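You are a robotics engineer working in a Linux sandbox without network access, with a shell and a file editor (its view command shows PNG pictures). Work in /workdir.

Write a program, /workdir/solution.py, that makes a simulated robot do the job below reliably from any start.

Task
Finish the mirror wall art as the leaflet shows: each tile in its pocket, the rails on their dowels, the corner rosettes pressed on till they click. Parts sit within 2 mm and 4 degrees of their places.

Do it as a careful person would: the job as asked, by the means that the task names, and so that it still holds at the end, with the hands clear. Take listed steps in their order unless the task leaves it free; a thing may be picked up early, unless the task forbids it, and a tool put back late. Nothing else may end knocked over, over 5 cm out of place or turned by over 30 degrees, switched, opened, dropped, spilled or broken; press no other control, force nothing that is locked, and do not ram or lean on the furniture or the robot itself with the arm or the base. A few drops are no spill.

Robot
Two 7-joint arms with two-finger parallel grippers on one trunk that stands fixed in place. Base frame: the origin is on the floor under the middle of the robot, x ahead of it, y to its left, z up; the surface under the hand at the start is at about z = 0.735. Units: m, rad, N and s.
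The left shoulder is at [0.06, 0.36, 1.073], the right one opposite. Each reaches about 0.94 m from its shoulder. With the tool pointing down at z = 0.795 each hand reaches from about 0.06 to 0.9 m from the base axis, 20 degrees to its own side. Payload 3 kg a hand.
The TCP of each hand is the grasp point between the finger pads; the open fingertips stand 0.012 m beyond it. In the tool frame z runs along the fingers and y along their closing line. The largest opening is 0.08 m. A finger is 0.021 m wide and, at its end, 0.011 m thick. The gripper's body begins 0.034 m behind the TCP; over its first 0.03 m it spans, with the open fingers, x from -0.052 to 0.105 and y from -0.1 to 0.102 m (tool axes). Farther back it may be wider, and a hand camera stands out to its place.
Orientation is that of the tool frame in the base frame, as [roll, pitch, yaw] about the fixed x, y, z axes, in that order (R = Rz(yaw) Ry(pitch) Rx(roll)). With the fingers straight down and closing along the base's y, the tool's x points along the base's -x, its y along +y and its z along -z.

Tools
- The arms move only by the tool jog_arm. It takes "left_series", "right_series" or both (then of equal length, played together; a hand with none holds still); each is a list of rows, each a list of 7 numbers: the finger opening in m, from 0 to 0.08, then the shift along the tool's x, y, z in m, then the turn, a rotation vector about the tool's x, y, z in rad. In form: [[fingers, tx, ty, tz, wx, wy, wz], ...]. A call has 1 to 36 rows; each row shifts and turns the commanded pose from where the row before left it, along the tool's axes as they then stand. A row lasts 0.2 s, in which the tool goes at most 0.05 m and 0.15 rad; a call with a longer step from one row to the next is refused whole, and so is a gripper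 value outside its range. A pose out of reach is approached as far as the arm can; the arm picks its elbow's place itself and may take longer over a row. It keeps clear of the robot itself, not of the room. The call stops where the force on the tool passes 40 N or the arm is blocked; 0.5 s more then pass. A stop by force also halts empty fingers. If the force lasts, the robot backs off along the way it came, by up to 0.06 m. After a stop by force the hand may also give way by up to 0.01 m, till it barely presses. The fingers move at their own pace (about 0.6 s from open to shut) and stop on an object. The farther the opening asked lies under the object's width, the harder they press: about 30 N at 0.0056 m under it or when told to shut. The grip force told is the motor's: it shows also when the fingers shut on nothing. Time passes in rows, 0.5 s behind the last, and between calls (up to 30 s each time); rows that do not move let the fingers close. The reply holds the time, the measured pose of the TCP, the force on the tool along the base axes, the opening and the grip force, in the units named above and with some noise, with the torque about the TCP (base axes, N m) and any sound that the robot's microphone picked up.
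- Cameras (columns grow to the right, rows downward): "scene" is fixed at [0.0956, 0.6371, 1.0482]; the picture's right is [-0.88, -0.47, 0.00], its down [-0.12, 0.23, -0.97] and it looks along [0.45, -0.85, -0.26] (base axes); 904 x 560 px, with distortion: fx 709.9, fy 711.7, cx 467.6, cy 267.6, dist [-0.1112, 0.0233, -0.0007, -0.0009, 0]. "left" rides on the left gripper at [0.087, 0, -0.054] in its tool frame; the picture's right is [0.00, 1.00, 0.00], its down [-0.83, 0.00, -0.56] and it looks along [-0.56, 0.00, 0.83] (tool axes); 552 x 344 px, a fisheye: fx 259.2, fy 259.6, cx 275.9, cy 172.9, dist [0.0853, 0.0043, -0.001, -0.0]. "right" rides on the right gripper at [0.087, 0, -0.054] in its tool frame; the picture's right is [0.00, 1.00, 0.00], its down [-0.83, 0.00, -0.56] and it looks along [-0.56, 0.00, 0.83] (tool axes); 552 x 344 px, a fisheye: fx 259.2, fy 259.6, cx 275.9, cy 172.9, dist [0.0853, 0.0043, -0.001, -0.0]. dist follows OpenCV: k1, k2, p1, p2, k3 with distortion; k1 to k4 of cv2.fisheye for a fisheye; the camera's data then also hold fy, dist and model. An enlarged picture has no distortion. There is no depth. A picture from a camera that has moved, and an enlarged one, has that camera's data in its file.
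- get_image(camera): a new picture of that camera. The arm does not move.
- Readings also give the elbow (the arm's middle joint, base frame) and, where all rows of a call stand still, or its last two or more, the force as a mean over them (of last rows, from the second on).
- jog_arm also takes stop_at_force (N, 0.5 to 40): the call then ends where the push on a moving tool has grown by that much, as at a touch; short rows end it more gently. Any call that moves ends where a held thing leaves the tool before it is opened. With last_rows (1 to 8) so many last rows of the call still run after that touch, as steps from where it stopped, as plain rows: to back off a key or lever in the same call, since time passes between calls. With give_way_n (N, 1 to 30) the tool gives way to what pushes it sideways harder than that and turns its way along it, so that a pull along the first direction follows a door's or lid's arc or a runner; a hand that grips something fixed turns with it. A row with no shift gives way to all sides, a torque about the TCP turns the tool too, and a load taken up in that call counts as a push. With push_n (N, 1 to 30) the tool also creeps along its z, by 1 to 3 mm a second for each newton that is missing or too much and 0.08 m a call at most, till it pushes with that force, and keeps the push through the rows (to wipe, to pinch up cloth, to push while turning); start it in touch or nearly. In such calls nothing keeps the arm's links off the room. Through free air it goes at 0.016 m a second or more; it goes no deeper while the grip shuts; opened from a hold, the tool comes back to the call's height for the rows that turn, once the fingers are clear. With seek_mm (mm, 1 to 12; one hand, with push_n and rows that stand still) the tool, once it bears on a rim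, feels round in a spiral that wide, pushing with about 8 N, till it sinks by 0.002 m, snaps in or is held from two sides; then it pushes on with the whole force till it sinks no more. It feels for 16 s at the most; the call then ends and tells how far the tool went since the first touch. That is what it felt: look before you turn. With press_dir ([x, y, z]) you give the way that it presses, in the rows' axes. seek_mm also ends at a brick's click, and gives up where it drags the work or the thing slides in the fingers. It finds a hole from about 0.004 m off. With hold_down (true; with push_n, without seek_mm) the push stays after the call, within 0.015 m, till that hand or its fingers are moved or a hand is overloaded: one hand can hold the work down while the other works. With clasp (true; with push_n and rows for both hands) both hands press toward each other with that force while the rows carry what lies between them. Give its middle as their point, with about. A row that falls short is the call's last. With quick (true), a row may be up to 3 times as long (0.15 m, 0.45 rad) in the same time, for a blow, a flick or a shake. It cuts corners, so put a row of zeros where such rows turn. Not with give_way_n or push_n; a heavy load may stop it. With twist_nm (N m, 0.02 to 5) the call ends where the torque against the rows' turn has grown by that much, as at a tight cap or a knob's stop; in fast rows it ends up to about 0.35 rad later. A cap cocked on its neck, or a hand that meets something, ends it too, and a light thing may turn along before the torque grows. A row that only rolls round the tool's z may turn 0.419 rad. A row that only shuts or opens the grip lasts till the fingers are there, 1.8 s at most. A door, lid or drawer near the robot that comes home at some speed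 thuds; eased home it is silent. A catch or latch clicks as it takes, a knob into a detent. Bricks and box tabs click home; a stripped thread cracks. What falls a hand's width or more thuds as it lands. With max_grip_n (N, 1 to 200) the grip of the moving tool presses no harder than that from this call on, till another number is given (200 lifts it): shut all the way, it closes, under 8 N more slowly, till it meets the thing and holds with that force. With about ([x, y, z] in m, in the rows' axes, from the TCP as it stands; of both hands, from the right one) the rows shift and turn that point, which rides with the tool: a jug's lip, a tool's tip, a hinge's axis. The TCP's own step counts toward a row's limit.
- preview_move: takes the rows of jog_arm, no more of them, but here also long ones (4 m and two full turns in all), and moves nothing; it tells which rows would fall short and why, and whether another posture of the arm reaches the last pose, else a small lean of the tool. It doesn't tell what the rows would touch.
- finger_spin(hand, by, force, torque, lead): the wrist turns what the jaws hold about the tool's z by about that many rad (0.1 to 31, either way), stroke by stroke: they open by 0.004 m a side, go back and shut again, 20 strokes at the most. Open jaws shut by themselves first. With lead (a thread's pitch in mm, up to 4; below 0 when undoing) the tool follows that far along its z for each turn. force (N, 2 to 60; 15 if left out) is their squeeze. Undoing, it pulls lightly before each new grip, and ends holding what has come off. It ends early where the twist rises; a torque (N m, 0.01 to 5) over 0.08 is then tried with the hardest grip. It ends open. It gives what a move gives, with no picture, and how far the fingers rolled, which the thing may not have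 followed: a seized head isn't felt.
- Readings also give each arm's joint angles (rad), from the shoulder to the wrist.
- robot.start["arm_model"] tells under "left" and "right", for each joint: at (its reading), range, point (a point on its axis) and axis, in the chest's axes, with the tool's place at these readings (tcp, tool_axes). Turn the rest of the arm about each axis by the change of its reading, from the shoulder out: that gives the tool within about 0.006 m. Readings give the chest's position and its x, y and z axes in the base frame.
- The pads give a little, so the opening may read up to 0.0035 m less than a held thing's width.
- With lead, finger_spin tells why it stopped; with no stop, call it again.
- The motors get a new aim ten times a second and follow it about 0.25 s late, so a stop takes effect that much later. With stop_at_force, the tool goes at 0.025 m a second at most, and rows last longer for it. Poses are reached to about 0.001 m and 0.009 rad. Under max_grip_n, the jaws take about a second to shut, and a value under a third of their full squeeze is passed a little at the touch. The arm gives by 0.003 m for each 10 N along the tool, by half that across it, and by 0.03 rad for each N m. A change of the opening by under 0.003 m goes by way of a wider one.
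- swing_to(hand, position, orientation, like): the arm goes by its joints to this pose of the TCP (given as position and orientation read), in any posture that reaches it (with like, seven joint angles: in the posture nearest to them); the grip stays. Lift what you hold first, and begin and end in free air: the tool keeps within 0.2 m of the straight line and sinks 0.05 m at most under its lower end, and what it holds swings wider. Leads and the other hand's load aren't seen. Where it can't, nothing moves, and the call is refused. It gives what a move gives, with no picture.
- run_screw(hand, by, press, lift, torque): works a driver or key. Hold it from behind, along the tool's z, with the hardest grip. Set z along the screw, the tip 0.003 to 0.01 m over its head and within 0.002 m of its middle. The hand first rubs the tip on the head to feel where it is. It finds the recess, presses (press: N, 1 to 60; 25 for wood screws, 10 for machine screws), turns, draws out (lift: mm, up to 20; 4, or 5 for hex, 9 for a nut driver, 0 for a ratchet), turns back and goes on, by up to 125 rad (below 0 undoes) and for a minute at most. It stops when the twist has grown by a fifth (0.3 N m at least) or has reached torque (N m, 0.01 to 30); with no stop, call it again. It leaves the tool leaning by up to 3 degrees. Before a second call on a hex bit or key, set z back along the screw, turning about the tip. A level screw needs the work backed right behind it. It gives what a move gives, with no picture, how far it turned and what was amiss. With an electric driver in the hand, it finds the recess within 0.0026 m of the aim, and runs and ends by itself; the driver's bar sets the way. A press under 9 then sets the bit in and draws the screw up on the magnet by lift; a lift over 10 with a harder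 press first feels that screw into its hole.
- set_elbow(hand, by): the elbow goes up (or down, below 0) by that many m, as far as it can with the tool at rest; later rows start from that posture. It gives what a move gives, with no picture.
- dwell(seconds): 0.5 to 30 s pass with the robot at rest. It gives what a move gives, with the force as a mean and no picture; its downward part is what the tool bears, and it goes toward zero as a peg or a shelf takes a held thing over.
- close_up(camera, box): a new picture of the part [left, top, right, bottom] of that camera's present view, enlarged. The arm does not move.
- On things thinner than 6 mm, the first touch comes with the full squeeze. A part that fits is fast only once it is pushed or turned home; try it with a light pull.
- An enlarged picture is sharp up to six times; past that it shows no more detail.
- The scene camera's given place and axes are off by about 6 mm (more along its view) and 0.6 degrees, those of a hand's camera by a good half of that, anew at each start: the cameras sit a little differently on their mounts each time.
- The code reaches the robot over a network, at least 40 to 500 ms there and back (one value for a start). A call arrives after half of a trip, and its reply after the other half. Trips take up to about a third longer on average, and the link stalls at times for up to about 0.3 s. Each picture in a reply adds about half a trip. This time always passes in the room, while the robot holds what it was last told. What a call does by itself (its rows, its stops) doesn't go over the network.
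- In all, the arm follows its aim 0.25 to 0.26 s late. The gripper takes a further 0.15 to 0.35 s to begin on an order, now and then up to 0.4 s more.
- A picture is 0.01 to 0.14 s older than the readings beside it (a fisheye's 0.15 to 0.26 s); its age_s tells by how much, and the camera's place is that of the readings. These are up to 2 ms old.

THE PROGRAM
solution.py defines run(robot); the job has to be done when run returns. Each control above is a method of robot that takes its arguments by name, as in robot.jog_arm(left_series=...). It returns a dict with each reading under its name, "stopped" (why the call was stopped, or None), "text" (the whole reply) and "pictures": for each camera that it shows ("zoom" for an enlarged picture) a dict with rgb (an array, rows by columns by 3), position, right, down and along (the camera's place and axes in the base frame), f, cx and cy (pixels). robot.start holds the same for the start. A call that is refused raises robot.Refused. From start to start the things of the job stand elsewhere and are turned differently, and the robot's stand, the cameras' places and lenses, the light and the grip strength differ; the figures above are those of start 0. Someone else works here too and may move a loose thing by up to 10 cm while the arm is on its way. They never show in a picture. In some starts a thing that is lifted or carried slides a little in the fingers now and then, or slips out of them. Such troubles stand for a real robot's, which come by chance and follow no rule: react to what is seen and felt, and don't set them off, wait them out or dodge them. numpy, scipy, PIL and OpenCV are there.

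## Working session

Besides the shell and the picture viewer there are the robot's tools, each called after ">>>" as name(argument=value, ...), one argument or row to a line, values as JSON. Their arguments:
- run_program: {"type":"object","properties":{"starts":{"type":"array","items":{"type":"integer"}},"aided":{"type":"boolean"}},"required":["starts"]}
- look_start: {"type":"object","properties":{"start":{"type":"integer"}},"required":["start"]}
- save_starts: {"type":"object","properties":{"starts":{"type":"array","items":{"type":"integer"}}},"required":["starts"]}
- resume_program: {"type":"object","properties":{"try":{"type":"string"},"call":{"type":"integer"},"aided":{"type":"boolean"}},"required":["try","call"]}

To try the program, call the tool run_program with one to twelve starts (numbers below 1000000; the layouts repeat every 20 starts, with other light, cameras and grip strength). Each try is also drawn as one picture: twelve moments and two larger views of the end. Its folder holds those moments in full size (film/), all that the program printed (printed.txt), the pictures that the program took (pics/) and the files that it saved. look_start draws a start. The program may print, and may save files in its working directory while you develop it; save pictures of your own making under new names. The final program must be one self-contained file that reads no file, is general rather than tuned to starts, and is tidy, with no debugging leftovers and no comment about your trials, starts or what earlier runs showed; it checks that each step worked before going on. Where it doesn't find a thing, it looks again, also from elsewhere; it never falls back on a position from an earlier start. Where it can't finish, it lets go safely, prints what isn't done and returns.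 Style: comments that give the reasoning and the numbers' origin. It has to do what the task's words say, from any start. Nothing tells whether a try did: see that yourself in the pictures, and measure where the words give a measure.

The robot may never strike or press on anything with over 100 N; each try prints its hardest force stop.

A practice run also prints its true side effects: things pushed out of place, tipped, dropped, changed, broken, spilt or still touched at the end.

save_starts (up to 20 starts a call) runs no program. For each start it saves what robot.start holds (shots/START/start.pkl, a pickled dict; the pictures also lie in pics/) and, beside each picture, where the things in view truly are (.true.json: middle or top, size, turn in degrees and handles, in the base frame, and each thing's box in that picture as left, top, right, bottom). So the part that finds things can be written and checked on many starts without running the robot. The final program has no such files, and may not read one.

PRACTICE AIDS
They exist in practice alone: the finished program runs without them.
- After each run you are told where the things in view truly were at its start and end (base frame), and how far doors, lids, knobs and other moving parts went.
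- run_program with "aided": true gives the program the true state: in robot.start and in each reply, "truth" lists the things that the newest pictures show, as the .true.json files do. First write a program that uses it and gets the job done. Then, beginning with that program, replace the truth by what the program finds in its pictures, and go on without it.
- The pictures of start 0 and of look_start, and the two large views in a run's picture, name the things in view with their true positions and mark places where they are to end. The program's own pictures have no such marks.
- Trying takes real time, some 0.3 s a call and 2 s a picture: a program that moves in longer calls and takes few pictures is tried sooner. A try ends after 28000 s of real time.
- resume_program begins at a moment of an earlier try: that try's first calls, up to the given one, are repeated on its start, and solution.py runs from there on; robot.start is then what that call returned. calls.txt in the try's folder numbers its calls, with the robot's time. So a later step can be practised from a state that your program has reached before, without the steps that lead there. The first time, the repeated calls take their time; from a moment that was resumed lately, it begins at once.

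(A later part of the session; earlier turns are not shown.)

```bash
cd /workdir; ls; ls src dev runs | head -120; wc -l src/*.py
```

```text
dev
pics
runs
shots
solution.py
src
src_ctx5
src_ctx6
start0
dev:
_e.py
_lib.py
a14.txt
a18.txt
a4.txt
a8.txt
an13.py
an14.py
an14b.py
an14c.py
an14d.py
an14e.py
an15.py
an15b.py
an15c.py
an20.py
an21.py
an22.py
an23.py
an24.py
an25.py
an26.py
an27.py
an28.py
an29.py
an30.py
an31.py
an32.py
an33.py
an34.py
an35.py
an36.py
an37.py
ba.py
ba2.py
base.py
bev.py
cal.pkl
cal.py
ed.py
fake.py
geo.py
geo2.py
geo3.py
geo4.py
insp.pkl
kin.py
kin2.py
kin2.txt
kin_all.txt
lg.sh
lib.py
m0.png
m12.png
m6.png
mk.sh
mkd.sh
mont.py
o.png
o2.png
obs.pkl
panel_ortho.png
plan.py
pockets.pkl
res.py
resurvey.py
st.py
st2.py
stuck.py
stuck14.pkl
stuck18.pkl
stuck4.pkl
stuck8.pkl
sv.py
t.png
t2.png
things0.pkl
things1.pkl
things10.pkl
things11.pkl
things12.pkl
things13.pkl
things14.pkl
things15.pkl
things16.pkl
things17.pkl
things18.pkl
things19.pkl
things2.pkl
things3.pkl
things4.pkl
things5.pkl
things6.pkl
things7.pkl
things8.pkl
things9.pkl
tiles.pkl
trace.py
tt.py
views.pkl
x.pkl
x1.py
x2.py
x3.py
x4.py
xbase.py
xdrag.py
xprev.py
xrails.py
xsurvey.py
xswing.py
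xtruth.py

runs:
002_start1
003_start0
004_start0
005_start0
006_start0
  146 src/a_geom.py
  101 src/b_kit.py
  211 src/c_vision.py
  243 src/d_survey.py
  284 src/e_arm.py
  233 src/f_plan.py
  465 src/g_job.py
 1683 total
```

```bash
cd /workdir; cat src/a_geom.py src/b_kit.py src/c_vision.py
```

```text
import functools
import itertools

import cv2
import numpy as np
from scipy import ndimage
from scipy.optimize import least_squares
from scipy.spatial import ConvexHull
from scipy.spatial.transform import Rotation

MM = 0.001
TABLE = 0.735                      # height of the table top, from the robot's description
UP = np.array([0.0, 0.0, 1.0])


# ---------------------------------------------------------------- geometry

def frame(position=(0, 0, 0), axes=np.eye(3)):
    """A pose as a 4 x 4 matrix."""
    pose = np.eye(4)
    pose[:3, :3], pose[:3, 3] = axes, position
    return pose


def turn(vector):
    return Rotation.from_rotvec(vector).as_matrix()


def turn_of(axes):
    return Rotation.from_matrix(axes[:3, :3]).as_rotvec()


def nudge(six):
    """The pose that shifts by the first three numbers and turns by the last three."""
    return frame(six[:3], turn(six[3:6]))


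def inverse(pose):
    return frame(-pose[:3, :3].T @ pose[:3, 3], pose[:3, :3].T)


def carry(pose, points):
    return np.asarray(points) @ pose[:3, :3].T + pose[:3, 3]


def flat(x, y, yaw=0.0, z=TABLE):
    """The pose of a thing that stands upright."""
    return frame((x, y, z), turn(UP * yaw))


def yaw_of(pose):
    return np.arctan2(pose[1, 0], pose[0, 0])


def shifted(pose, by):
    return frame(pose[:3, 3] + by, pose[:3, :3])


def wrap(angle):
    return (angle + np.pi) % (2 * np.pi) - np.pi


def heading(angle):
    return np.array([np.cos(angle), np.sin(angle), 0.0])


def apart(a, b):
    """Distance between two points, seen from above."""
    return float(np.hypot(a[0] - b[0], a[1] - b[1]))


def ring(outline, z):
    return np.c_[outline, np.full(len(outline), z)]


def rectangle(half_x, half_y):
    return np.array([[-half_x, -half_y], [half_x, -half_y], [half_x, half_y], [-half_x, half_y]])


def circle(radius, count=24):
    angles = np.arange(count) * 2 * np.pi / count
    return radius * np.c_[np.cos(angles), np.sin(angles)]


def inset(outline, by):
    """A counter-clockwise convex outline with each side moved inward."""
    ahead = np.roll(outline, -1, 0) - outline
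    after = ahead[:, ::-1] * [-1, 1] / np.linalg.norm(ahead, axis=1)[:, None]
    before = np.roll(after, 1, 0)
    return outline + by * (before + after) / (1 + (before * after).sum(1))[:, None]


def sides(points):
    return list(zip(points, np.roll(points, -1, 0)))


def chop(lines, length):
    """Cuts lines into short pieces; the picture is asked about each piece on its own."""
    pieces = []
    for a, b in lines:
        points = np.linspace(a, b, max(1, round(np.linalg.norm(b - a) / length)) + 1)
        pieces += zip(points[:-1], points[1:])
    return np.array(pieces)


class Solid:
    """A convex body, kept as its corners and its planes (outward normal, offset)."""

    def __init__(self, corners, planes=None):
        self.corners = np.asarray(corners, float)
        self.planes = np.unique(ConvexHull(self.corners).equations.round(7), axis=0) if planes is None else planes
        self.box = self.corners.min(0), self.corners.max(0)

    def at(self, pose):
        return Solid(carry(pose, self.corners), self.planes @ inverse(pose))

    def heights(self, points):
        return points @ self.planes[:, :3].T + self.planes[:, 3]

    def bends_at(self, point):
        """Whether a point of the surface lies on an edge."""
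        return np.ptp(self.planes[np.abs(self.heights(point)) < 1e-6, :3], axis=0).max() > 0.01

    def gap(self, other):
        """A distance that the two bodies keep at the least; below 0 they may overlap."""
        return max(self.heights(other.corners).min(0).max(), other.heights(self.corners).min(0).max())

    def hides(self, eye, points, skin=0.15 * MM):
        """Which of the points the body covers. The skin keeps its own front edges in sight."""
        start, end = self.heights(points) + skin, self.heights(eye)[..., None, :] + skin
        share = start / np.where(start == end, 1e-12, start - end)
        enters = np.where(start > 0, np.where(end < 0, share, np.inf), 0).max(-1)
        leaves = np.where(end > 0, np.where(start < 0, share, -np.inf), 1).min(-1)
        return enters < leaves


def block(xs, ys, zs):
    return Solid(np.array(list(itertools.product(xs, ys, zs))))


def column(points, bottom, top):
    """The upright solid that stands on the outline of these points."""
    outline = points[ConvexHull(points[:, :2]).vertices, :2]
    return Solid(np.vstack([ring(outline, bottom), ring(outline, top)]))


# ---------------------------------------------------------------- the kit
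# All measures of the kit, in mm, are taken from calibrated close-ups of its parts. The panel's
# frame has its origin under the panel's middle, x along its length and z up, as the leaflet draws it.

BASE, FACE = (148.5, 108.5, 9), (125, 85, 21.4)    # half length, half width, height of the rim
LEDGE, POCKET_FLOOR = 9, 16                        # the heights at which rails and rosettes, and tiles, sit
PLAY = 0.6                                         # on each side of a tile
ROW_TURN = np.radians(12)
# Leaflet step, colour, the row's offset and width, then the pocket's middle along the row,
# its length at half width, and the slant of its two ends in degrees.
TILES = [
    (2, "silver", 0, 30, -76.45, 40.6, 25, -25),
    (2, "gold", 0, 30, -26.06, 51.7, -25, 11),
    (2, "silver", 0, 30, 24.05, 39.6, 11, -31),
    (2, "black", 0, 30, 72.4, 48.65, -31, 18),
    (3, "gold", 42, 20, -73.05, 37.7, -27, 31),
    (3, "black", 42, 20, -34.05, 31.7, 31, -21.5),
    (3, "silver", 42, 20, 10.0, 47.65, -22, 35),
    (4, "black", -43, 24, -15.0, 45.8, -30, 18.5),
    (4, "silver", -43, 24, 28.6, 32.6, 18.5, 40),
    (4, "gold", -43, 24, 71.55, 44.8, 40, -22),
]
# Every part has a 1.5 mm bevel at its foot that leads it in; from above it is never seen.
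TILE_RINGS = [(0, 1.5), (0, 12.4), (1.6, 14)]      # inset and height
RAIL_RINGS = [(9, 1.6), (9, 19.2), (5.4, 22)]      # half width and height
LONG_RAIL, SHORT_RAIL = 243, 163
STUD = (136, 96)                                   # the rails' dowels stand on the lines between the studs
ROSETTE_RINGS = [[(13, 1), (13, 23.3)],            # radius and height: stem, cap and gem
                 [(18, 23.3), (18, 31.5), (16.5, 33)],
                 [(13.4, 34.6), (7.8, 38.2)]]
# How far above its seat a part can come to rest: on the pocket's rim, on the dowels, on the stud or the rails' ends.
RESTS = {"tile": [5.4 * MM], "rail": [9 * MM], "rosette": [13 * MM, 22 * MM]}


class Model:
    """A thing's shape: the edges that a picture can show, and the solids that it fills."""

    def __init__(self, edges, solids, faint=3.0):
        self.edges, self.solids = edges, solids
        self.faint = faint                         # the slope of colour, per pixel, that counts as half an edge


class Shape(Model):
    """One sort of part, with its origin under its middle and x along its length."""

    def __init__(self, kind, name, colour, layers, period):
        layers = [[points * MM for points in rings] for rings in layers]
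        solids = [Solid(np.vstack(rings)) for rings in layers]
        lines = [line for rings in layers for points in rings for line in sides(points)]
        if period:
            lines += [line for lower, upper in zip(layers[0], layers[0][1:]) for line in zip(lower, upper)]
            lines = [line for line in lines if solids[0].bends_at(np.mean(line, 0))]
        super().__init__(chop(lines, (3.5 if kind == "tile" else 5) * MM), solids)
        self.kind, self.name, self.colour = kind, name, colour
        self.period = period                       # the turn after which it looks the same, 0 if round
        self.corners = np.vstack([solid.corners for solid in solids])
        self.width, self.height = np.ptp(self.corners[:, 1]), self.corners[:, 2].max()
        self.radius = np.hypot(*self.corners[:, :2].T).max()
        self.hull = column(self.corners, 0, self.height)


class Seat:
    """A place on the panel, the shape that belongs there and the leaflet's step that puts it there."""

    def __init__(self, step, shape, pose):
        self.step, self.shape, self.pose = step, shape, pose


def build_kit():
    """The panel's model and its seats in the leaflet's order."""
    seats, lines = [], []
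    for step, colour, offset, width, middle, length, left, right in TILES:
        half, slants = width / 2 + PLAY, np.tan(np.radians([left, right]))
        pocket = np.array([[-length / 2 - half * slants[0], -half], [length / 2 - half * slants[1], -half],
                           [length / 2 + half * slants[1], half], [-length / 2 + half * slants[0], half]])
        rings = [ring(inset(pocket, PLAY + by), z) for by, z in TILE_RINGS]
        tile = Shape("tile", f"{colour} tile {np.ptp(rings[0][:, 0]):.0f} x {width}", colour, [rings], 2 * np.pi)
        pose = flat(0, 0, ROW_TURN, 0) @ flat(middle * MM, offset * MM, 0, POCKET_FLOOR * MM)
        seats.append(Seat(step, tile, pose))
        lines += sides(carry(pose, ring(pocket, FACE[2] - POCKET_FLOOR) * MM))
    for name, length, (x, y), yaw in (("long rail", LONG_RAIL, (0, STUD[1]), 0),
                                      ("short rail", SHORT_RAIL, (STUD[0], 0), np.pi / 2)):
        rail = Shape("rail", name, "gold", [[ring(rectangle(length / 2, half), z) for half, z in RAIL_RINGS]], np.pi)
        seats += [Seat(5, rail, flat(side * x * MM, side * y * MM, yaw, LEDGE * MM)) for side in (1, -1)]
    rosette = Shape("rosette", "rosette", "gold", [[ring(circle(r), z) for r, z in rings] for rings in ROSETTE_RINGS], 0)
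    seats += [Seat(6, rosette, flat(x * MM, y * MM, 0, LEDGE * MM)) for x, y in rectangle(*STUD)]
    slabs = [[ring(rectangle(x, y), z) * MM for z in (0, top)] for x, y, top in (BASE, FACE)]
    lines += sides(slabs[1][1]) + sides(slabs[0][1]) + sides(slabs[0][0])
    return Model(chop(lines, 7 * MM), [Solid(np.vstack(rings)) for rings in slabs], faint=7.0), seats


PANEL, SEATS = build_kit()
SHAPES = list(dict.fromkeys(seat.shape for seat in SEATS))


def panel_with(seats):
    """The model of the panel with the parts in these seats. Tiles have play, so their edges are left out."""
    edges = [carry(seat.pose, seat.shape.edges[::2]) for seat in seats if seat.shape.kind != "tile"]
    return Model(np.vstack([PANEL.edges] + edges),
                 PANEL.solids + [solid.at(seat.pose) for seat in seats for solid in seat.shape.solids], PANEL.faint)


# ---------------------------------------------------------------- pictures

# A hand camera's place and axes (right, down, along) in the tool's frame, as the robot gives them.
MOUNT = frame((0.0868, 0, -0.054), np.array([[0, 1, 0], [-0.8269, 0, -0.5624], [-0.5624, 0, 0.8269]]).T)
MOUNT[:3, :3] = turn(turn_of(MOUNT))


@functools.lru_cache
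@functools.lru_cache
def finger_solids(opening, margin=0.0):
    """The two fingers in the tool's frame: 21 mm wide and 11 mm thick at the end. Pictures show them thicker above it."""
    pad, shank = [(12 * MM + margin, 11 * MM), (9 * MM, 15 * MM), (-4 * MM, 16.5 * MM)], [(-4 * MM, 18 * MM), (-34 * MM, 28 * MM)]
    return [Solid([(x * (10.5 * MM + margin), side * y, z) for x in (-1, 1) for z, thick in part
                   for y in (opening / 2 - margin, opening / 2 + thick + margin)])
            for part in (pad, shank) for side in (-1, 1)]


class View:
    """An enlarged picture (it has no distortion) with the pose of the tool that took it."""

    def __init__(self, picture, tool, mount, opening):
        self.rgb = np.asarray(picture["rgb"], np.float32)
        # The root evens out the contrast between the black tiles and the glare of the mirrors.
        self.tone = cv2.GaussianBlur(16 * np.sqrt(self.rgb + 4), (0, 0), 0.7)
        self.logs = np.log(cv2.GaussianBlur(self.rgb, (0, 0), 1.0) + 6)
        self.f = picture["f"]
        self.centre = np.array([picture["cx"], picture["cy"]]) - 0.5
        self.tool, self.mount, self.opening = tool, mount, opening

    @property
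    def camera(self):
        return self.tool @ self.mount

    def pixels(self, seen):
        """Pixels of points that are given in the camera's frame."""
        return self.centre + self.f * seen[..., :2] / np.maximum(seen[..., 2:], 0.01)

    def project(self, points):
        return self.pixels(carry(inverse(self.camera), points))

    def inside(self, pixels, border=0):
        return ((pixels >= border) & (pixels <= np.array(self.rgb.shape[1::-1]) - 1 - border)).all(-1)

    def on_level(self, pixels, z):
        """Where the rays through these pixels meet the height z."""
        rays = (np.asarray(pixels, float) - self.centre) / self.f
        rays = np.concatenate([rays, np.ones_like(rays[..., :1])], -1) @ self.camera[:3, :3].T
        return self.camera[:3, 3] + rays * (z - self.camera[2, 3]) / np.minimum(rays[..., 2:], -1e-3)

    def fingers(self):
        return [solid.at(self.tool) for solid in finger_solids(self.opening, 1.5 * MM)]

    def open_edges(self, model, pose, covers=()):
        """The model's edges that are in the picture and neither behind itself nor behind the covers."""
        middles = carry(pose, model.edges.mean(1))
        ends = self.project(carry(pose, model.edges))
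        seen = self.inside(ends, 4).all(1) & (np.linalg.norm(ends[:, 1] - ends[:, 0], axis=1) > 1.5)
        for solid in [solid.at(pose) for solid in model.solids] + list(covers):
            seen &= ~solid.hides(self.camera[:3, 3], middles)
        return model.edges[seen]

    def slopes(self, ends, reach):
        """How steeply the colour changes across short lines, every half pixel up to reach to either side."""
        along = ends[:, 1] - ends[:, 0]
        across = along[:, ::-1] * [-1, 1] / np.linalg.norm(along, axis=1)[:, None]
        offsets = np.arange(-2 * reach - 1, 2 * reach + 2) / 2
        spots = ends[:, None, 0] + along[:, None] * np.linspace(0.1, 0.9, 7)[:, None]
        spots = (spots[:, :, None] + across[:, None, None] * offsets[:, None]).astype(np.float32)
        tones = cv2.remap(self.tone, spots.reshape(-1, len(offsets), 2), None, cv2.INTER_LINEAR,
                          borderMode=cv2.BORDER_REPLICATE).reshape(len(ends), 7, -1, 3).mean(1)
        return np.linalg.norm(tones[:, 2:] - tones[:, :-2], axis=2), across


def strength(slope, faint):
    """Between 0 and 1, so that one glaring edge counts no more than one that is just clear."""
    return slope ** 2 / (slope ** 2 + faint ** 2)


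def fit_pose(view, model, pose, spread, span=(), covers=None):
    """Corrects a thing's pose till its edges lie on those in the picture.

    spread tells how far off the pose may be, as shifts and turns along the thing's own axes.
    A grid search as wide as span comes first, because the two lines of a bevel would trap a plain
    descent. Returns the pose and the match: the share of the edges that the picture confirms.
    """
    edges = view.open_edges(model, pose, view.fingers() if covers is None else covers)
    if len(edges) < 8:
        return pose, 0.0
    start, numbers = inverse(view.camera) @ pose, np.zeros(6)

    def measure(edges, reach):
        """The picture's edges near each piece: their weight, their offset, and how the piece moves."""
        ends, *moved = [view.pixels(carry(start @ nudge(numbers + step), edges))
                        for step in 1e-5 * np.eye(7, 6, -1)]
        slope, across = view.slopes(ends, reach)
        left, middle, right = slope[:, :-2], slope[:, 1:-1], slope[:, 2:]
        bend = np.minimum(left - 2 * middle + right, -1e-6)
        where = (np.arange(1, 4 * reach) - 2 * reach + np.clip((left - right) / (2 * bend), -0.5, 0.5)) / 2
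        # A weak ripple beside a strong edge is only that edge's fringe.
        fringe = np.sqrt(middle / (ndimage.maximum_filter1d(middle, 9, axis=1) + 1e-6))
        peaks = np.where((middle >= left) & (middle > right), strength(middle, model.faint) * fringe, 0)
        return peaks, where, np.einsum("kec,ec->ek", (np.array(moved) - ends).mean(2) / 1e-5, across)

    def nearest(peaks, where, expected, width):
        votes = peaks * np.exp(-0.5 * ((where - expected[:, None]) / width) ** 2)
        best = np.arange(len(votes)), votes.argmax(1)
        return where[best], votes[best]

    searched, few = np.flatnonzero(span), edges[::1 + len(edges) // 200]
    span = np.array(span, float)[searched]
    while len(searched):
        pixels = np.abs(measure(few, 1)[2][:, searched]) * span
        reach, typical = int(min(pixels.sum(1).max(), 150)) + 4, np.percentile(pixels, 80, axis=0) + 1e-6
        step = 1.2
        while np.prod(2 * np.ceil(typical / step) + 1) > 20000:
            step *= 1.2
        counts = np.ceil(typical / step).astype(int)
        grid = np.stack(np.meshgrid(*[np.linspace(-1, 1, 2 * n + 1) for n in counts]), -1).reshape(-1, len(span)) * span
        peaks, _, gain = measure(few, reach)
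        wide = ndimage.gaussian_filter1d(ndimage.maximum_filter1d(peaks, 2 * int(step) + 1, axis=1), step, axis=1)
        columns = np.rint(2 * gain[:, searched] @ grid.T).astype(int) + 2 * reach - 1
        scores = np.take_along_axis(wide, columns.clip(0, wide.shape[1] - 1), 1).mean(0)
        # Along edges whose ends are out of sight all places score alike; there the nearest wins.
        numbers[searched] += grid[(scores - 0.02 * np.linalg.norm(grid / span, axis=1)).argmax()]
        if step < 1.8:
            break
        span *= 2.0 / counts.clip(4)
    stiffness = np.maximum(spread, 1e-6) ** -2.0
    for widths in ((2.5, 2.0, 1.5), (1.2, 1.0, 1.0, 1.0)):
        peaks, where, gain = measure(edges, 8)
        change = np.zeros(6)
        for width in widths:
            offset, weight = nearest(peaks, where, gain @ change, width)
            change = np.linalg.solve(gain.T @ (gain * weight[:, None]) + np.diag(stiffness),
                                     gain.T @ (offset * weight) - numbers * stiffness)
        numbers += change
    return pose @ nudge(numbers), float(nearest(peaks, where, gain @ change, 1.2)[1].mean())


def sliding(shift, yaw, lift=0.0, tilt=0.0):
    """The six numbers of spread or span for a thing that stands upright."""
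    return np.array([shift, shift, lift, tilt, tilt, yaw])


def calibrate(sightings, panel, known):
    """The camera's true mount and the panel's pose, from the panel's poses as single views have them.

    A known panel stays where it is. Also returns the error that is left, in pixels.
    """
    marks = PANEL.edges[::12, 0]

    def unpack(numbers):
        return MOUNT @ nudge(numbers[:6]), panel @ flat(*numbers[6:] * (not known), z=0)

    def errors(numbers):
        true_mount, true_panel = unpack(numbers)
        wrong = [numbers / np.repeat([4 * MM, 0.01, 1.0], 3)]      # how far off each may be
        for view, pose in sightings:
            seen = view.project(carry(pose, marks))
            predicted = view.pixels(carry(inverse(view.tool @ true_mount) @ true_panel, marks))
            wrong.append((predicted - seen)[view.inside(seen)].ravel())
        return np.concatenate(wrong)

    result = least_squares(errors, np.zeros(9), x_scale=MM)
    return *unpack(result.x), float(np.sqrt(np.mean(result.fun[9:] ** 2)))


def search(view, shapes, spot, radius, yaw=0.0, swing=np.pi):
    """Tries each shape at each place and turn near a spot; returns (match, shape, pose), the best first.

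    The picture is laid flat at the height of the shapes' shoulder, where a part's outline is the same
    wherever it stands. Each cell of that map tells how strong an edge it holds in each of 12 directions.
    """
    cell, fine, level = 1 * MM, 3, TABLE + 0.85 * shapes[0].height
    steps = int(radius / cell)
    half = steps + int((max(shape.radius for shape in shapes) + 2 * shapes[0].height) / cell)
    axis = (np.arange(fine * (2 * half + 1)) - fine * half - fine // 2) * cell / fine
    x, y = np.meshgrid(spot[0] + axis, spot[1] + axis)
    pixels = view.project(np.stack([x, y, np.full_like(x, level)], -1)).astype(np.float32)
    laid = cv2.remap(view.tone, pixels, None, cv2.INTER_CUBIC, borderMode=cv2.BORDER_REPLICATE)
    eye = view.camera[:3, 3]
    pixel = np.linalg.norm(eye - [*spot[:2], level]) / view.f / (cell / fine)
    dx, dy = (cv2.Sobel(laid, cv2.CV_32F, *order, scale=max(pixel, 0.7) / 8) for order in ((1, 0), (0, 1)))
    cos2, sin2 = (cv2.GaussianBlur(part.sum(2), (0, 0), 1.2) for part in (dx * dx - dy * dy, 2 * dx * dy))
    sharp, angle = strength(np.hypot(cos2, sin2) ** 0.5, 3.0), np.arctan2(sin2, cos2) / 2
    maps = np.array([cv2.resize(sharp * np.exp(-16 * np.sin(angle - k * np.pi / 12) ** 2), (2 * half + 1,) * 2,
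                                interpolation=cv2.INTER_AREA) for k in range(12)], np.float32)
    windows = np.lib.stride_tricks.sliding_window_view(maps, (2 * steps + 1,) * 2, axis=(1, 2))
    found = []
    for shape in shapes:
        reach = min(swing, shape.period / 2)
        yaws = yaw + np.linspace(-reach, reach, 1 + int(2 * reach * shape.radius / (2 * MM)))
        axes, lever = turn(yaws[:, None] * UP), np.array([*spot[:2], TABLE]) - eye
        hidden = np.any([solid.hides(-lever @ axes, shape.edges.mean(1)) for solid in shape.solids], 0)
        ends = np.einsum("yij,epj->yepi", axes, shape.edges) + lever
        ends = ends[..., :2] * (level - eye[2]) / ends[..., 2:] - lever[:2]
        along = ends[:, :, 1] - ends[:, :, 0]
        directions = np.rint(np.arctan2(along[..., 0], -along[..., 1]) * 12 / np.pi).astype(int) % 12
        cells = (np.rint(ends.mean(2) / cell).astype(int) + half - steps).clip(0, 2 * (half - steps))
        scores = np.array([windows[directions[k, seen], cells[k, seen, 1], cells[k, seen, 0]].mean(0)
                           for k, seen in enumerate(~hidden)])
        k, row, column = np.unravel_index(scores.argmax(), scores.shape)
        found.append((scores.max(), shape, flat(*(spot[:2] + (np.array([column, row]) - steps) * cell), yaws[k])))
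    refined = []
    for _, shape, pose in sorted(found, key=lambda item: -item[0])[:5]:
        swing = 2.5 * MM / shape.radius if shape.period else 0
        pose, match = fit_pose(view, shape, pose, sliding(3 * MM, 2 * swing, 0.3 * MM), sliding(2 * MM, swing))
        refined.append((match, shape, pose))
    return sorted(refined, key=lambda item: -item[0])
```

```bash
cd /workdir; cat src/d_survey.py
```

```text
# ---------------------------------------------------------------- the table and what is on it

CELL = 1.5 * MM                                    # about one pixel of an overview
PLAN = np.stack(np.meshgrid(np.arange(0.1, 1.1, CELL), np.arange(-0.85, 0.55, CELL), [TABLE], indexing="ij"), -1)[:, :, 0]
LEAFLET = (0.42, 0.125, 0.29, 0.22)                # width, set-back and height of the top, depth of the foot
GOOD = 0.53                                        # a part's own shape matches by 0.6 to 0.95, foreign things by under 0.5
TALLEST = 40 * MM                                  # nothing loose on the table is higher than a rosette


def blue_level(views):
    """The ratio of blue to red that parts the blue table from the warm room, for this camera and light."""
    blue = np.concatenate([(view.logs[..., 2] - view.logs[..., 0]).ravel() for view in views]).clip(-0.35, 0.5)
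    level = 0.0
    for _ in range(10):
        level = (blue[blue > level].mean() + blue[blue <= level].mean()) / 2
    return level


def bare_table(view, level, within=True):
    """Which pixels show the bare table. Black and silver are nearly neutral, so they are
    told by their difference from the table around them."""
    logs = view.logs
    bare = within & (logs[..., 2] - logs[..., 0] > level) & (view.rgb.min(2) < 240)       # glare has no colour
    for _ in range(2):
        weight = bare.astype(np.float32)
        around = cv2.blur(logs * weight[..., None], (61, 61)) / (cv2.blur(weight, (61, 61))[..., None] + 1e-6)
        off = logs - around
        bare &= (off[..., 2] - off[..., 0] > -0.09) & (np.abs(off.mean(2)) < 0.4)
    return bare


def silhouette(view, points):
    """The pixels that the hull of these points covers."""
    mask = np.zeros(view.rgb.shape[:2], np.uint8)
    pixels = view.project(points).clip(-1e4, 1e4)
    return cv2.fillConvexPoly(mask, cv2.convexHull(np.rint(pixels).astype(np.int32)), 1) > 0


def in_sight(view):
    """The pixels that the fingers leave free."""
    return ~np.any([silhouette(view, solid.corners) for solid in view.fingers()], 0)


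def lay_flat(view, mask):
    """A mask of pixels as a mask on the plan of the table."""
    return cv2.remap(mask.astype(np.uint8), view.project(PLAN).astype(np.float32), None, cv2.INTER_NEAREST) > 0


class Room:
    """The table's edges, the wall at its right end and the leaflets, from a set of overviews."""

    def __init__(self, views):
        self.level = blue_level(views)
        seen = np.any([lay_flat(view, in_sight(view)) for view in views], 0)
        bare = np.any([lay_flat(view, in_sight(view) & bare_table(view, self.level)) for view in views], 0)
        labels, _ = ndimage.label(cv2.morphologyEx(bare.astype(np.uint8), cv2.MORPH_OPEN, np.ones((3, 3))))
        sizes = np.bincount(labels[labels > 0])
        table = labels == sizes.argmax()
        # Parts hide the table's edges in places, so the outermost rows and columns count.
        self.front = np.percentile(PLAN[table.argmax(0)[table.any(0)], 0, 0], 30) - CELL / 2
        self.end = np.percentile(PLAN[0, table.argmax(1)[table.any(1)], 1], 25) - CELL / 2
        self.top = (PLAN[..., 0] > self.front) & (PLAN[..., 1] > self.end)
        self.bare, self.seen = bare & self.top, seen
        self.wall = block((-1, 2), (-2, self.end - 2 * MM), (0, 2))       # the table stands 2 mm off it
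        self.slab = block((-1, 2), (-2, 2), (0, TABLE))
        # Where a thing may be stood: on the table, 25 mm from its edges and from all that is out of sight.
        table = cv2.morphologyEx(table.astype(np.uint8), cv2.MORPH_CLOSE, np.ones((61, 61)))
        self.inland = cv2.erode(table, np.ones((33, 33))) > 0
        self.leaflets = []

    def panel_guess(self):
        """Where a covered patch of the panel's size has bare table all round it."""
        covered = cv2.resize(np.where(self.seen & self.top, 1.0 - 2 * self.bare, 0).astype(np.float32), None,
                             fx=0.5, fy=0.5, interpolation=cv2.INTER_AREA)
        axis = np.arange(-70, 71) * 2 * CELL
        spots = np.stack(np.meshgrid(axis, axis, [TABLE], indexing="ij"), -1)[:, :, 0]
        best = -np.inf, None
        for yaw in np.radians(np.arange(-180, 0, 3)):
            out = (np.abs(carry(inverse(flat(0, 0, yaw)), spots)[..., :2]) - np.array(BASE[:2]) * MM).max(-1)
            inner, rim = out < 0, (out > 3 * MM) & (out < 18 * MM)
            scores = cv2.filter2D(covered, -1, (inner / inner.sum() - rim / rim.sum()).astype(np.float32),
                                  borderType=cv2.BORDER_CONSTANT)
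            row, column = np.unravel_index(scores.argmax(), scores.shape)
            if scores.max() > best[0]:
                best = scores.max(), flat(*PLAN[2 * row, 2 * column, :2] + CELL / 2, yaw)
        return best[1]

    def find_leaflets(self, panel):
        """A leaflet's lower edge is a long straight line with bare table before it and none behind it."""
        depth = int(0.06 / CELL)
        covered = ~self.bare & self.seen & ~near_panel(panel, PLAN, 0.03)
        behind = ndimage.minimum_filter1d(covered | ~self.seen, depth, axis=0, origin=-(depth // 2))
        points = PLAN[1:][behind[1:] & covered[1:] & self.bare[:-1]]
        self.leaflets, (width, back, height, foot) = [], LEAFLET
        while len(points):
            votes = []
            for yaw in np.radians(np.arange(-25, 25, 0.25)):
                offsets = np.sort(points @ heading(yaw))
                counts = np.searchsorted(offsets, offsets + 3 * CELL) - np.arange(len(offsets))
                votes.append((counts.max(), yaw, offsets[counts.argmax()] + 1.5 * CELL))
            count, yaw, offset = max(votes)
            if count * CELL < 0.08:
                break
            edge = flat(*(offset * heading(yaw))[:2], yaw)
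            local = carry(inverse(edge), points)
            on_line = np.flatnonzero(np.abs(local[:, 0]) < 3 * CELL)
            on_line = on_line[local[on_line, 1].argsort()]
            run = max(np.split(on_line, np.flatnonzero(np.diff(local[on_line, 1]) > 0.05) + 1), key=len)
            ends = local[run[[0, -1]], 1]
            points = np.delete(points, run, 0)
            if len(run) * CELL < 0.08:
                continue
            # What is missing of its width lies at the end that is out of sight, or else at either.
            hidden = np.array([not self.has(self.seen, carry(edge, (0, end + side * 0.02, 0)))
                               for end, side in zip(ends, (-1, 1))])
            missing = max(0.0, width - (ends[1] - ends[0]))
            ends += np.array([-1, 1]) * (missing * hidden if hidden.any() else min(missing, 0.04))
            corners = [(x, y, z) for y in ends for x, z in ((-2 * MM, 0), (back, height), (foot, height), (foot, 0))]
            self.leaflets.append(Solid(carry(edge, corners)))

    @staticmethod
    def has(mask, points):
        """Looks points up in a mask on the plan."""
        cells = np.rint((np.asarray(points)[..., :2] - PLAN[0, 0, :2]) / CELL).astype(int)
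        cells = cells.clip(0, np.array(mask.shape) - 1)
        return mask[cells[..., 0], cells[..., 1]]


def near_panel(panel, points, margin):
    return (np.abs(carry(inverse(panel), points)[..., :2]) < np.array(BASE[:2]) * MM + margin).all(-1)


class Thing:
    """Something loose. Its shape is a guess until a close look has settled it; None is no part of ours."""

    def __init__(self, guesses, solid=None):
        self.guesses, self.settled, self.looks, self.moves, self.doubt = guesses, False, 0, 0, 0.0
        self.match, self.shape, self.pose = guesses[0] if guesses else (0.0, None, None)
        self.solid = solid or self.shape.hull.at(self.pose)

    @property
    def spot(self):
        return self.solid.corners.mean(0)

    @property
    def is_rail(self):
        return self.shape is not None and self.shape.kind == "rail"

    def stands_at(self, pose):
        self.pose, self.solid, self.doubt = pose, self.shape.hull.at(pose), 0.0

    def moved_to(self, pose, doubt):
        """It is sure to be there within the doubt, but needs a new look."""
        self.stands_at(pose)
        self.settled, self.looks, self.doubt, self.match = False, 0, doubt, 1.0
        self.guesses, self.moves = [(1.0, self.shape, pose)], self.moves + 1


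def colour_odds(view, shape, pose):
    """What the colour takes off a match. The mirror tops may show anything, so it counts only mildly."""
    logs, corners = view.logs, carry(pose, shape.corners)
    inner = silhouette(view, corners)
    around = silhouette(view, corners.mean(0) + 1.8 * (corners - corners.mean(0))) & ~inner
    if inner.sum() < 20 or around.sum() < 20 or np.median(view.rgb[inner, 1]) > 220:      # glare has no colour
        return 0.0
    off = logs[inner] - np.median(logs[around], 0)
    gold = np.clip((-np.percentile(off[:, 2] - off[:, 0], 10) - 0.45) / 0.2, 0, 1)
    dark = np.clip((-np.percentile(off.mean(1), 35) - 0.1) / 0.4, 0, 1)
    return {"gold": 0.15 * (1 - gold), "black": 0.15 * gold + 0.08 * (1 - dark),
            "silver": 0.15 * gold + 0.08 * dark}[shape.colour]


def identify(view, shapes, spot, radius, yaw=0.0, swing=np.pi):
    """The likeliest shapes and poses of the thing near a spot, as (match, shape, pose)."""
    found = []
    for _, group in itertools.groupby(shapes, lambda shape: shape.kind):
        found += search(view, list(group), spot, radius, yaw, swing)
    # A short rail's edges fit a long rail as well, but a long one's fit a short rail only by two thirds.
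    return sorted([(match - colour_odds(view, shape, pose) + 0.1 * (shape.name == "long rail"), shape, pose)
                   for match, shape, pose in found], key=lambda item: -item[0])


def find_things(views, room, model, panel, shapes):
    """Explains every patch of the overviews that is not bare table, the best seen first."""
    patches = []
    for view in views:
        spots = view.on_level(np.indices(view.rgb.shape[1::-1]).T, TABLE)
        free = in_sight(view) & (spots[..., 0] > room.front + 2 * MM) & (spots[..., 1] > room.end + 2 * MM)
        for solid in room.leaflets + [solid.at(panel) for solid in model.solids]:
            free &= ~ndimage.binary_dilation(silhouette(view, solid.corners), iterations=3)
        mask = ndimage.binary_fill_holes(free & ~bare_table(view, room.level, free))
        mask = cv2.morphologyEx(mask.astype(np.uint8), cv2.MORPH_OPEN, np.ones((5, 5)))
        labels, count = ndimage.label(mask)
        cut = ndimage.binary_dilation(~in_sight(view), iterations=3, border_value=1)
        for label in range(1, count + 1):
            patch = labels == label
            slant = apart(spots[patch].mean(0), view.camera[:3, 3])
            patches.append((slant + (patch & cut).any(), view, patch, ~room.has(room.bare, spots)))
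    things = []
    for _, view, patch, covered in sorted(patches, key=lambda item: item[0]):
        pixel = ((view.camera[2, 3] - TABLE) / view.f / MM) ** 2           # its area on the table, in square mm
        for _ in range(4):
            for thing in things:
                if view.inside(view.project(thing.spot), -150):
                    outline = silhouette(view, thing.solid.corners)
                    patch = patch & (cv2.dilate(outline.astype(np.uint8), np.ones((9, 9))) == 0)
            labels, count = ndimage.label(cv2.morphologyEx(patch.astype(np.uint8), cv2.MORPH_OPEN, np.ones((7, 7))))
            if not count:
                break
            largest = labels == np.bincount(labels[labels > 0]).argmax()
            if largest.sum() * pixel < 250:        # under half the least tile
                break
            thing = explain(view, largest, shapes)
            if thing.match > GOOD or (largest & covered).sum() * pixel > 100:
                things.append(thing)
            else:                                  # the halo of a glare: other views show the bare table there
                patch = patch & ~largest
    return things


def explain(view, patch, shapes):
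    """The thing that makes a patch of pixels, or the best part of it."""
    points = view.on_level(np.argwhere(patch)[:, ::-1], TABLE + 10 * MM)
    middle, (_, axes) = points.mean(0), np.linalg.eigh(np.cov(points[:, :2].T))
    width, length = np.ptp(points[:, :2] @ axes, axis=0)
    rails = [shape for shape in shapes if shape.kind == "rail"]
    if length > 0.12 and rails:
        extra = max(0.0, width - 0.03)             # two rails may have run together
        guesses = identify(view, rails, middle, 12 * MM + extra / 2, np.arctan2(*axes[::-1, 1]), 0.06 + extra / length)
    else:
        radius = min(10 * MM + max(0.0, length - 0.07) / 2, 0.04)
        guesses = identify(view, [shape for shape in shapes if shape.kind != "rail"], middle, radius)

    def overlap(shape, pose):
        outline = silhouette(view, carry(pose, shape.corners))
        return (outline & patch).sum() / (outline | patch).sum()

    # The other kit's parts match some edges of ours, but not their whole outline.
    guesses = sorted([(match - 0.5 * max(0.0, 0.75 - overlap(shape, pose)), shape, pose)
                      for match, shape, pose in guesses], key=lambda item: -item[0])
    return Thing(guesses, None if guesses and guesses[0][0] > GOOD else column(points, TABLE, TABLE + TALLEST))
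```

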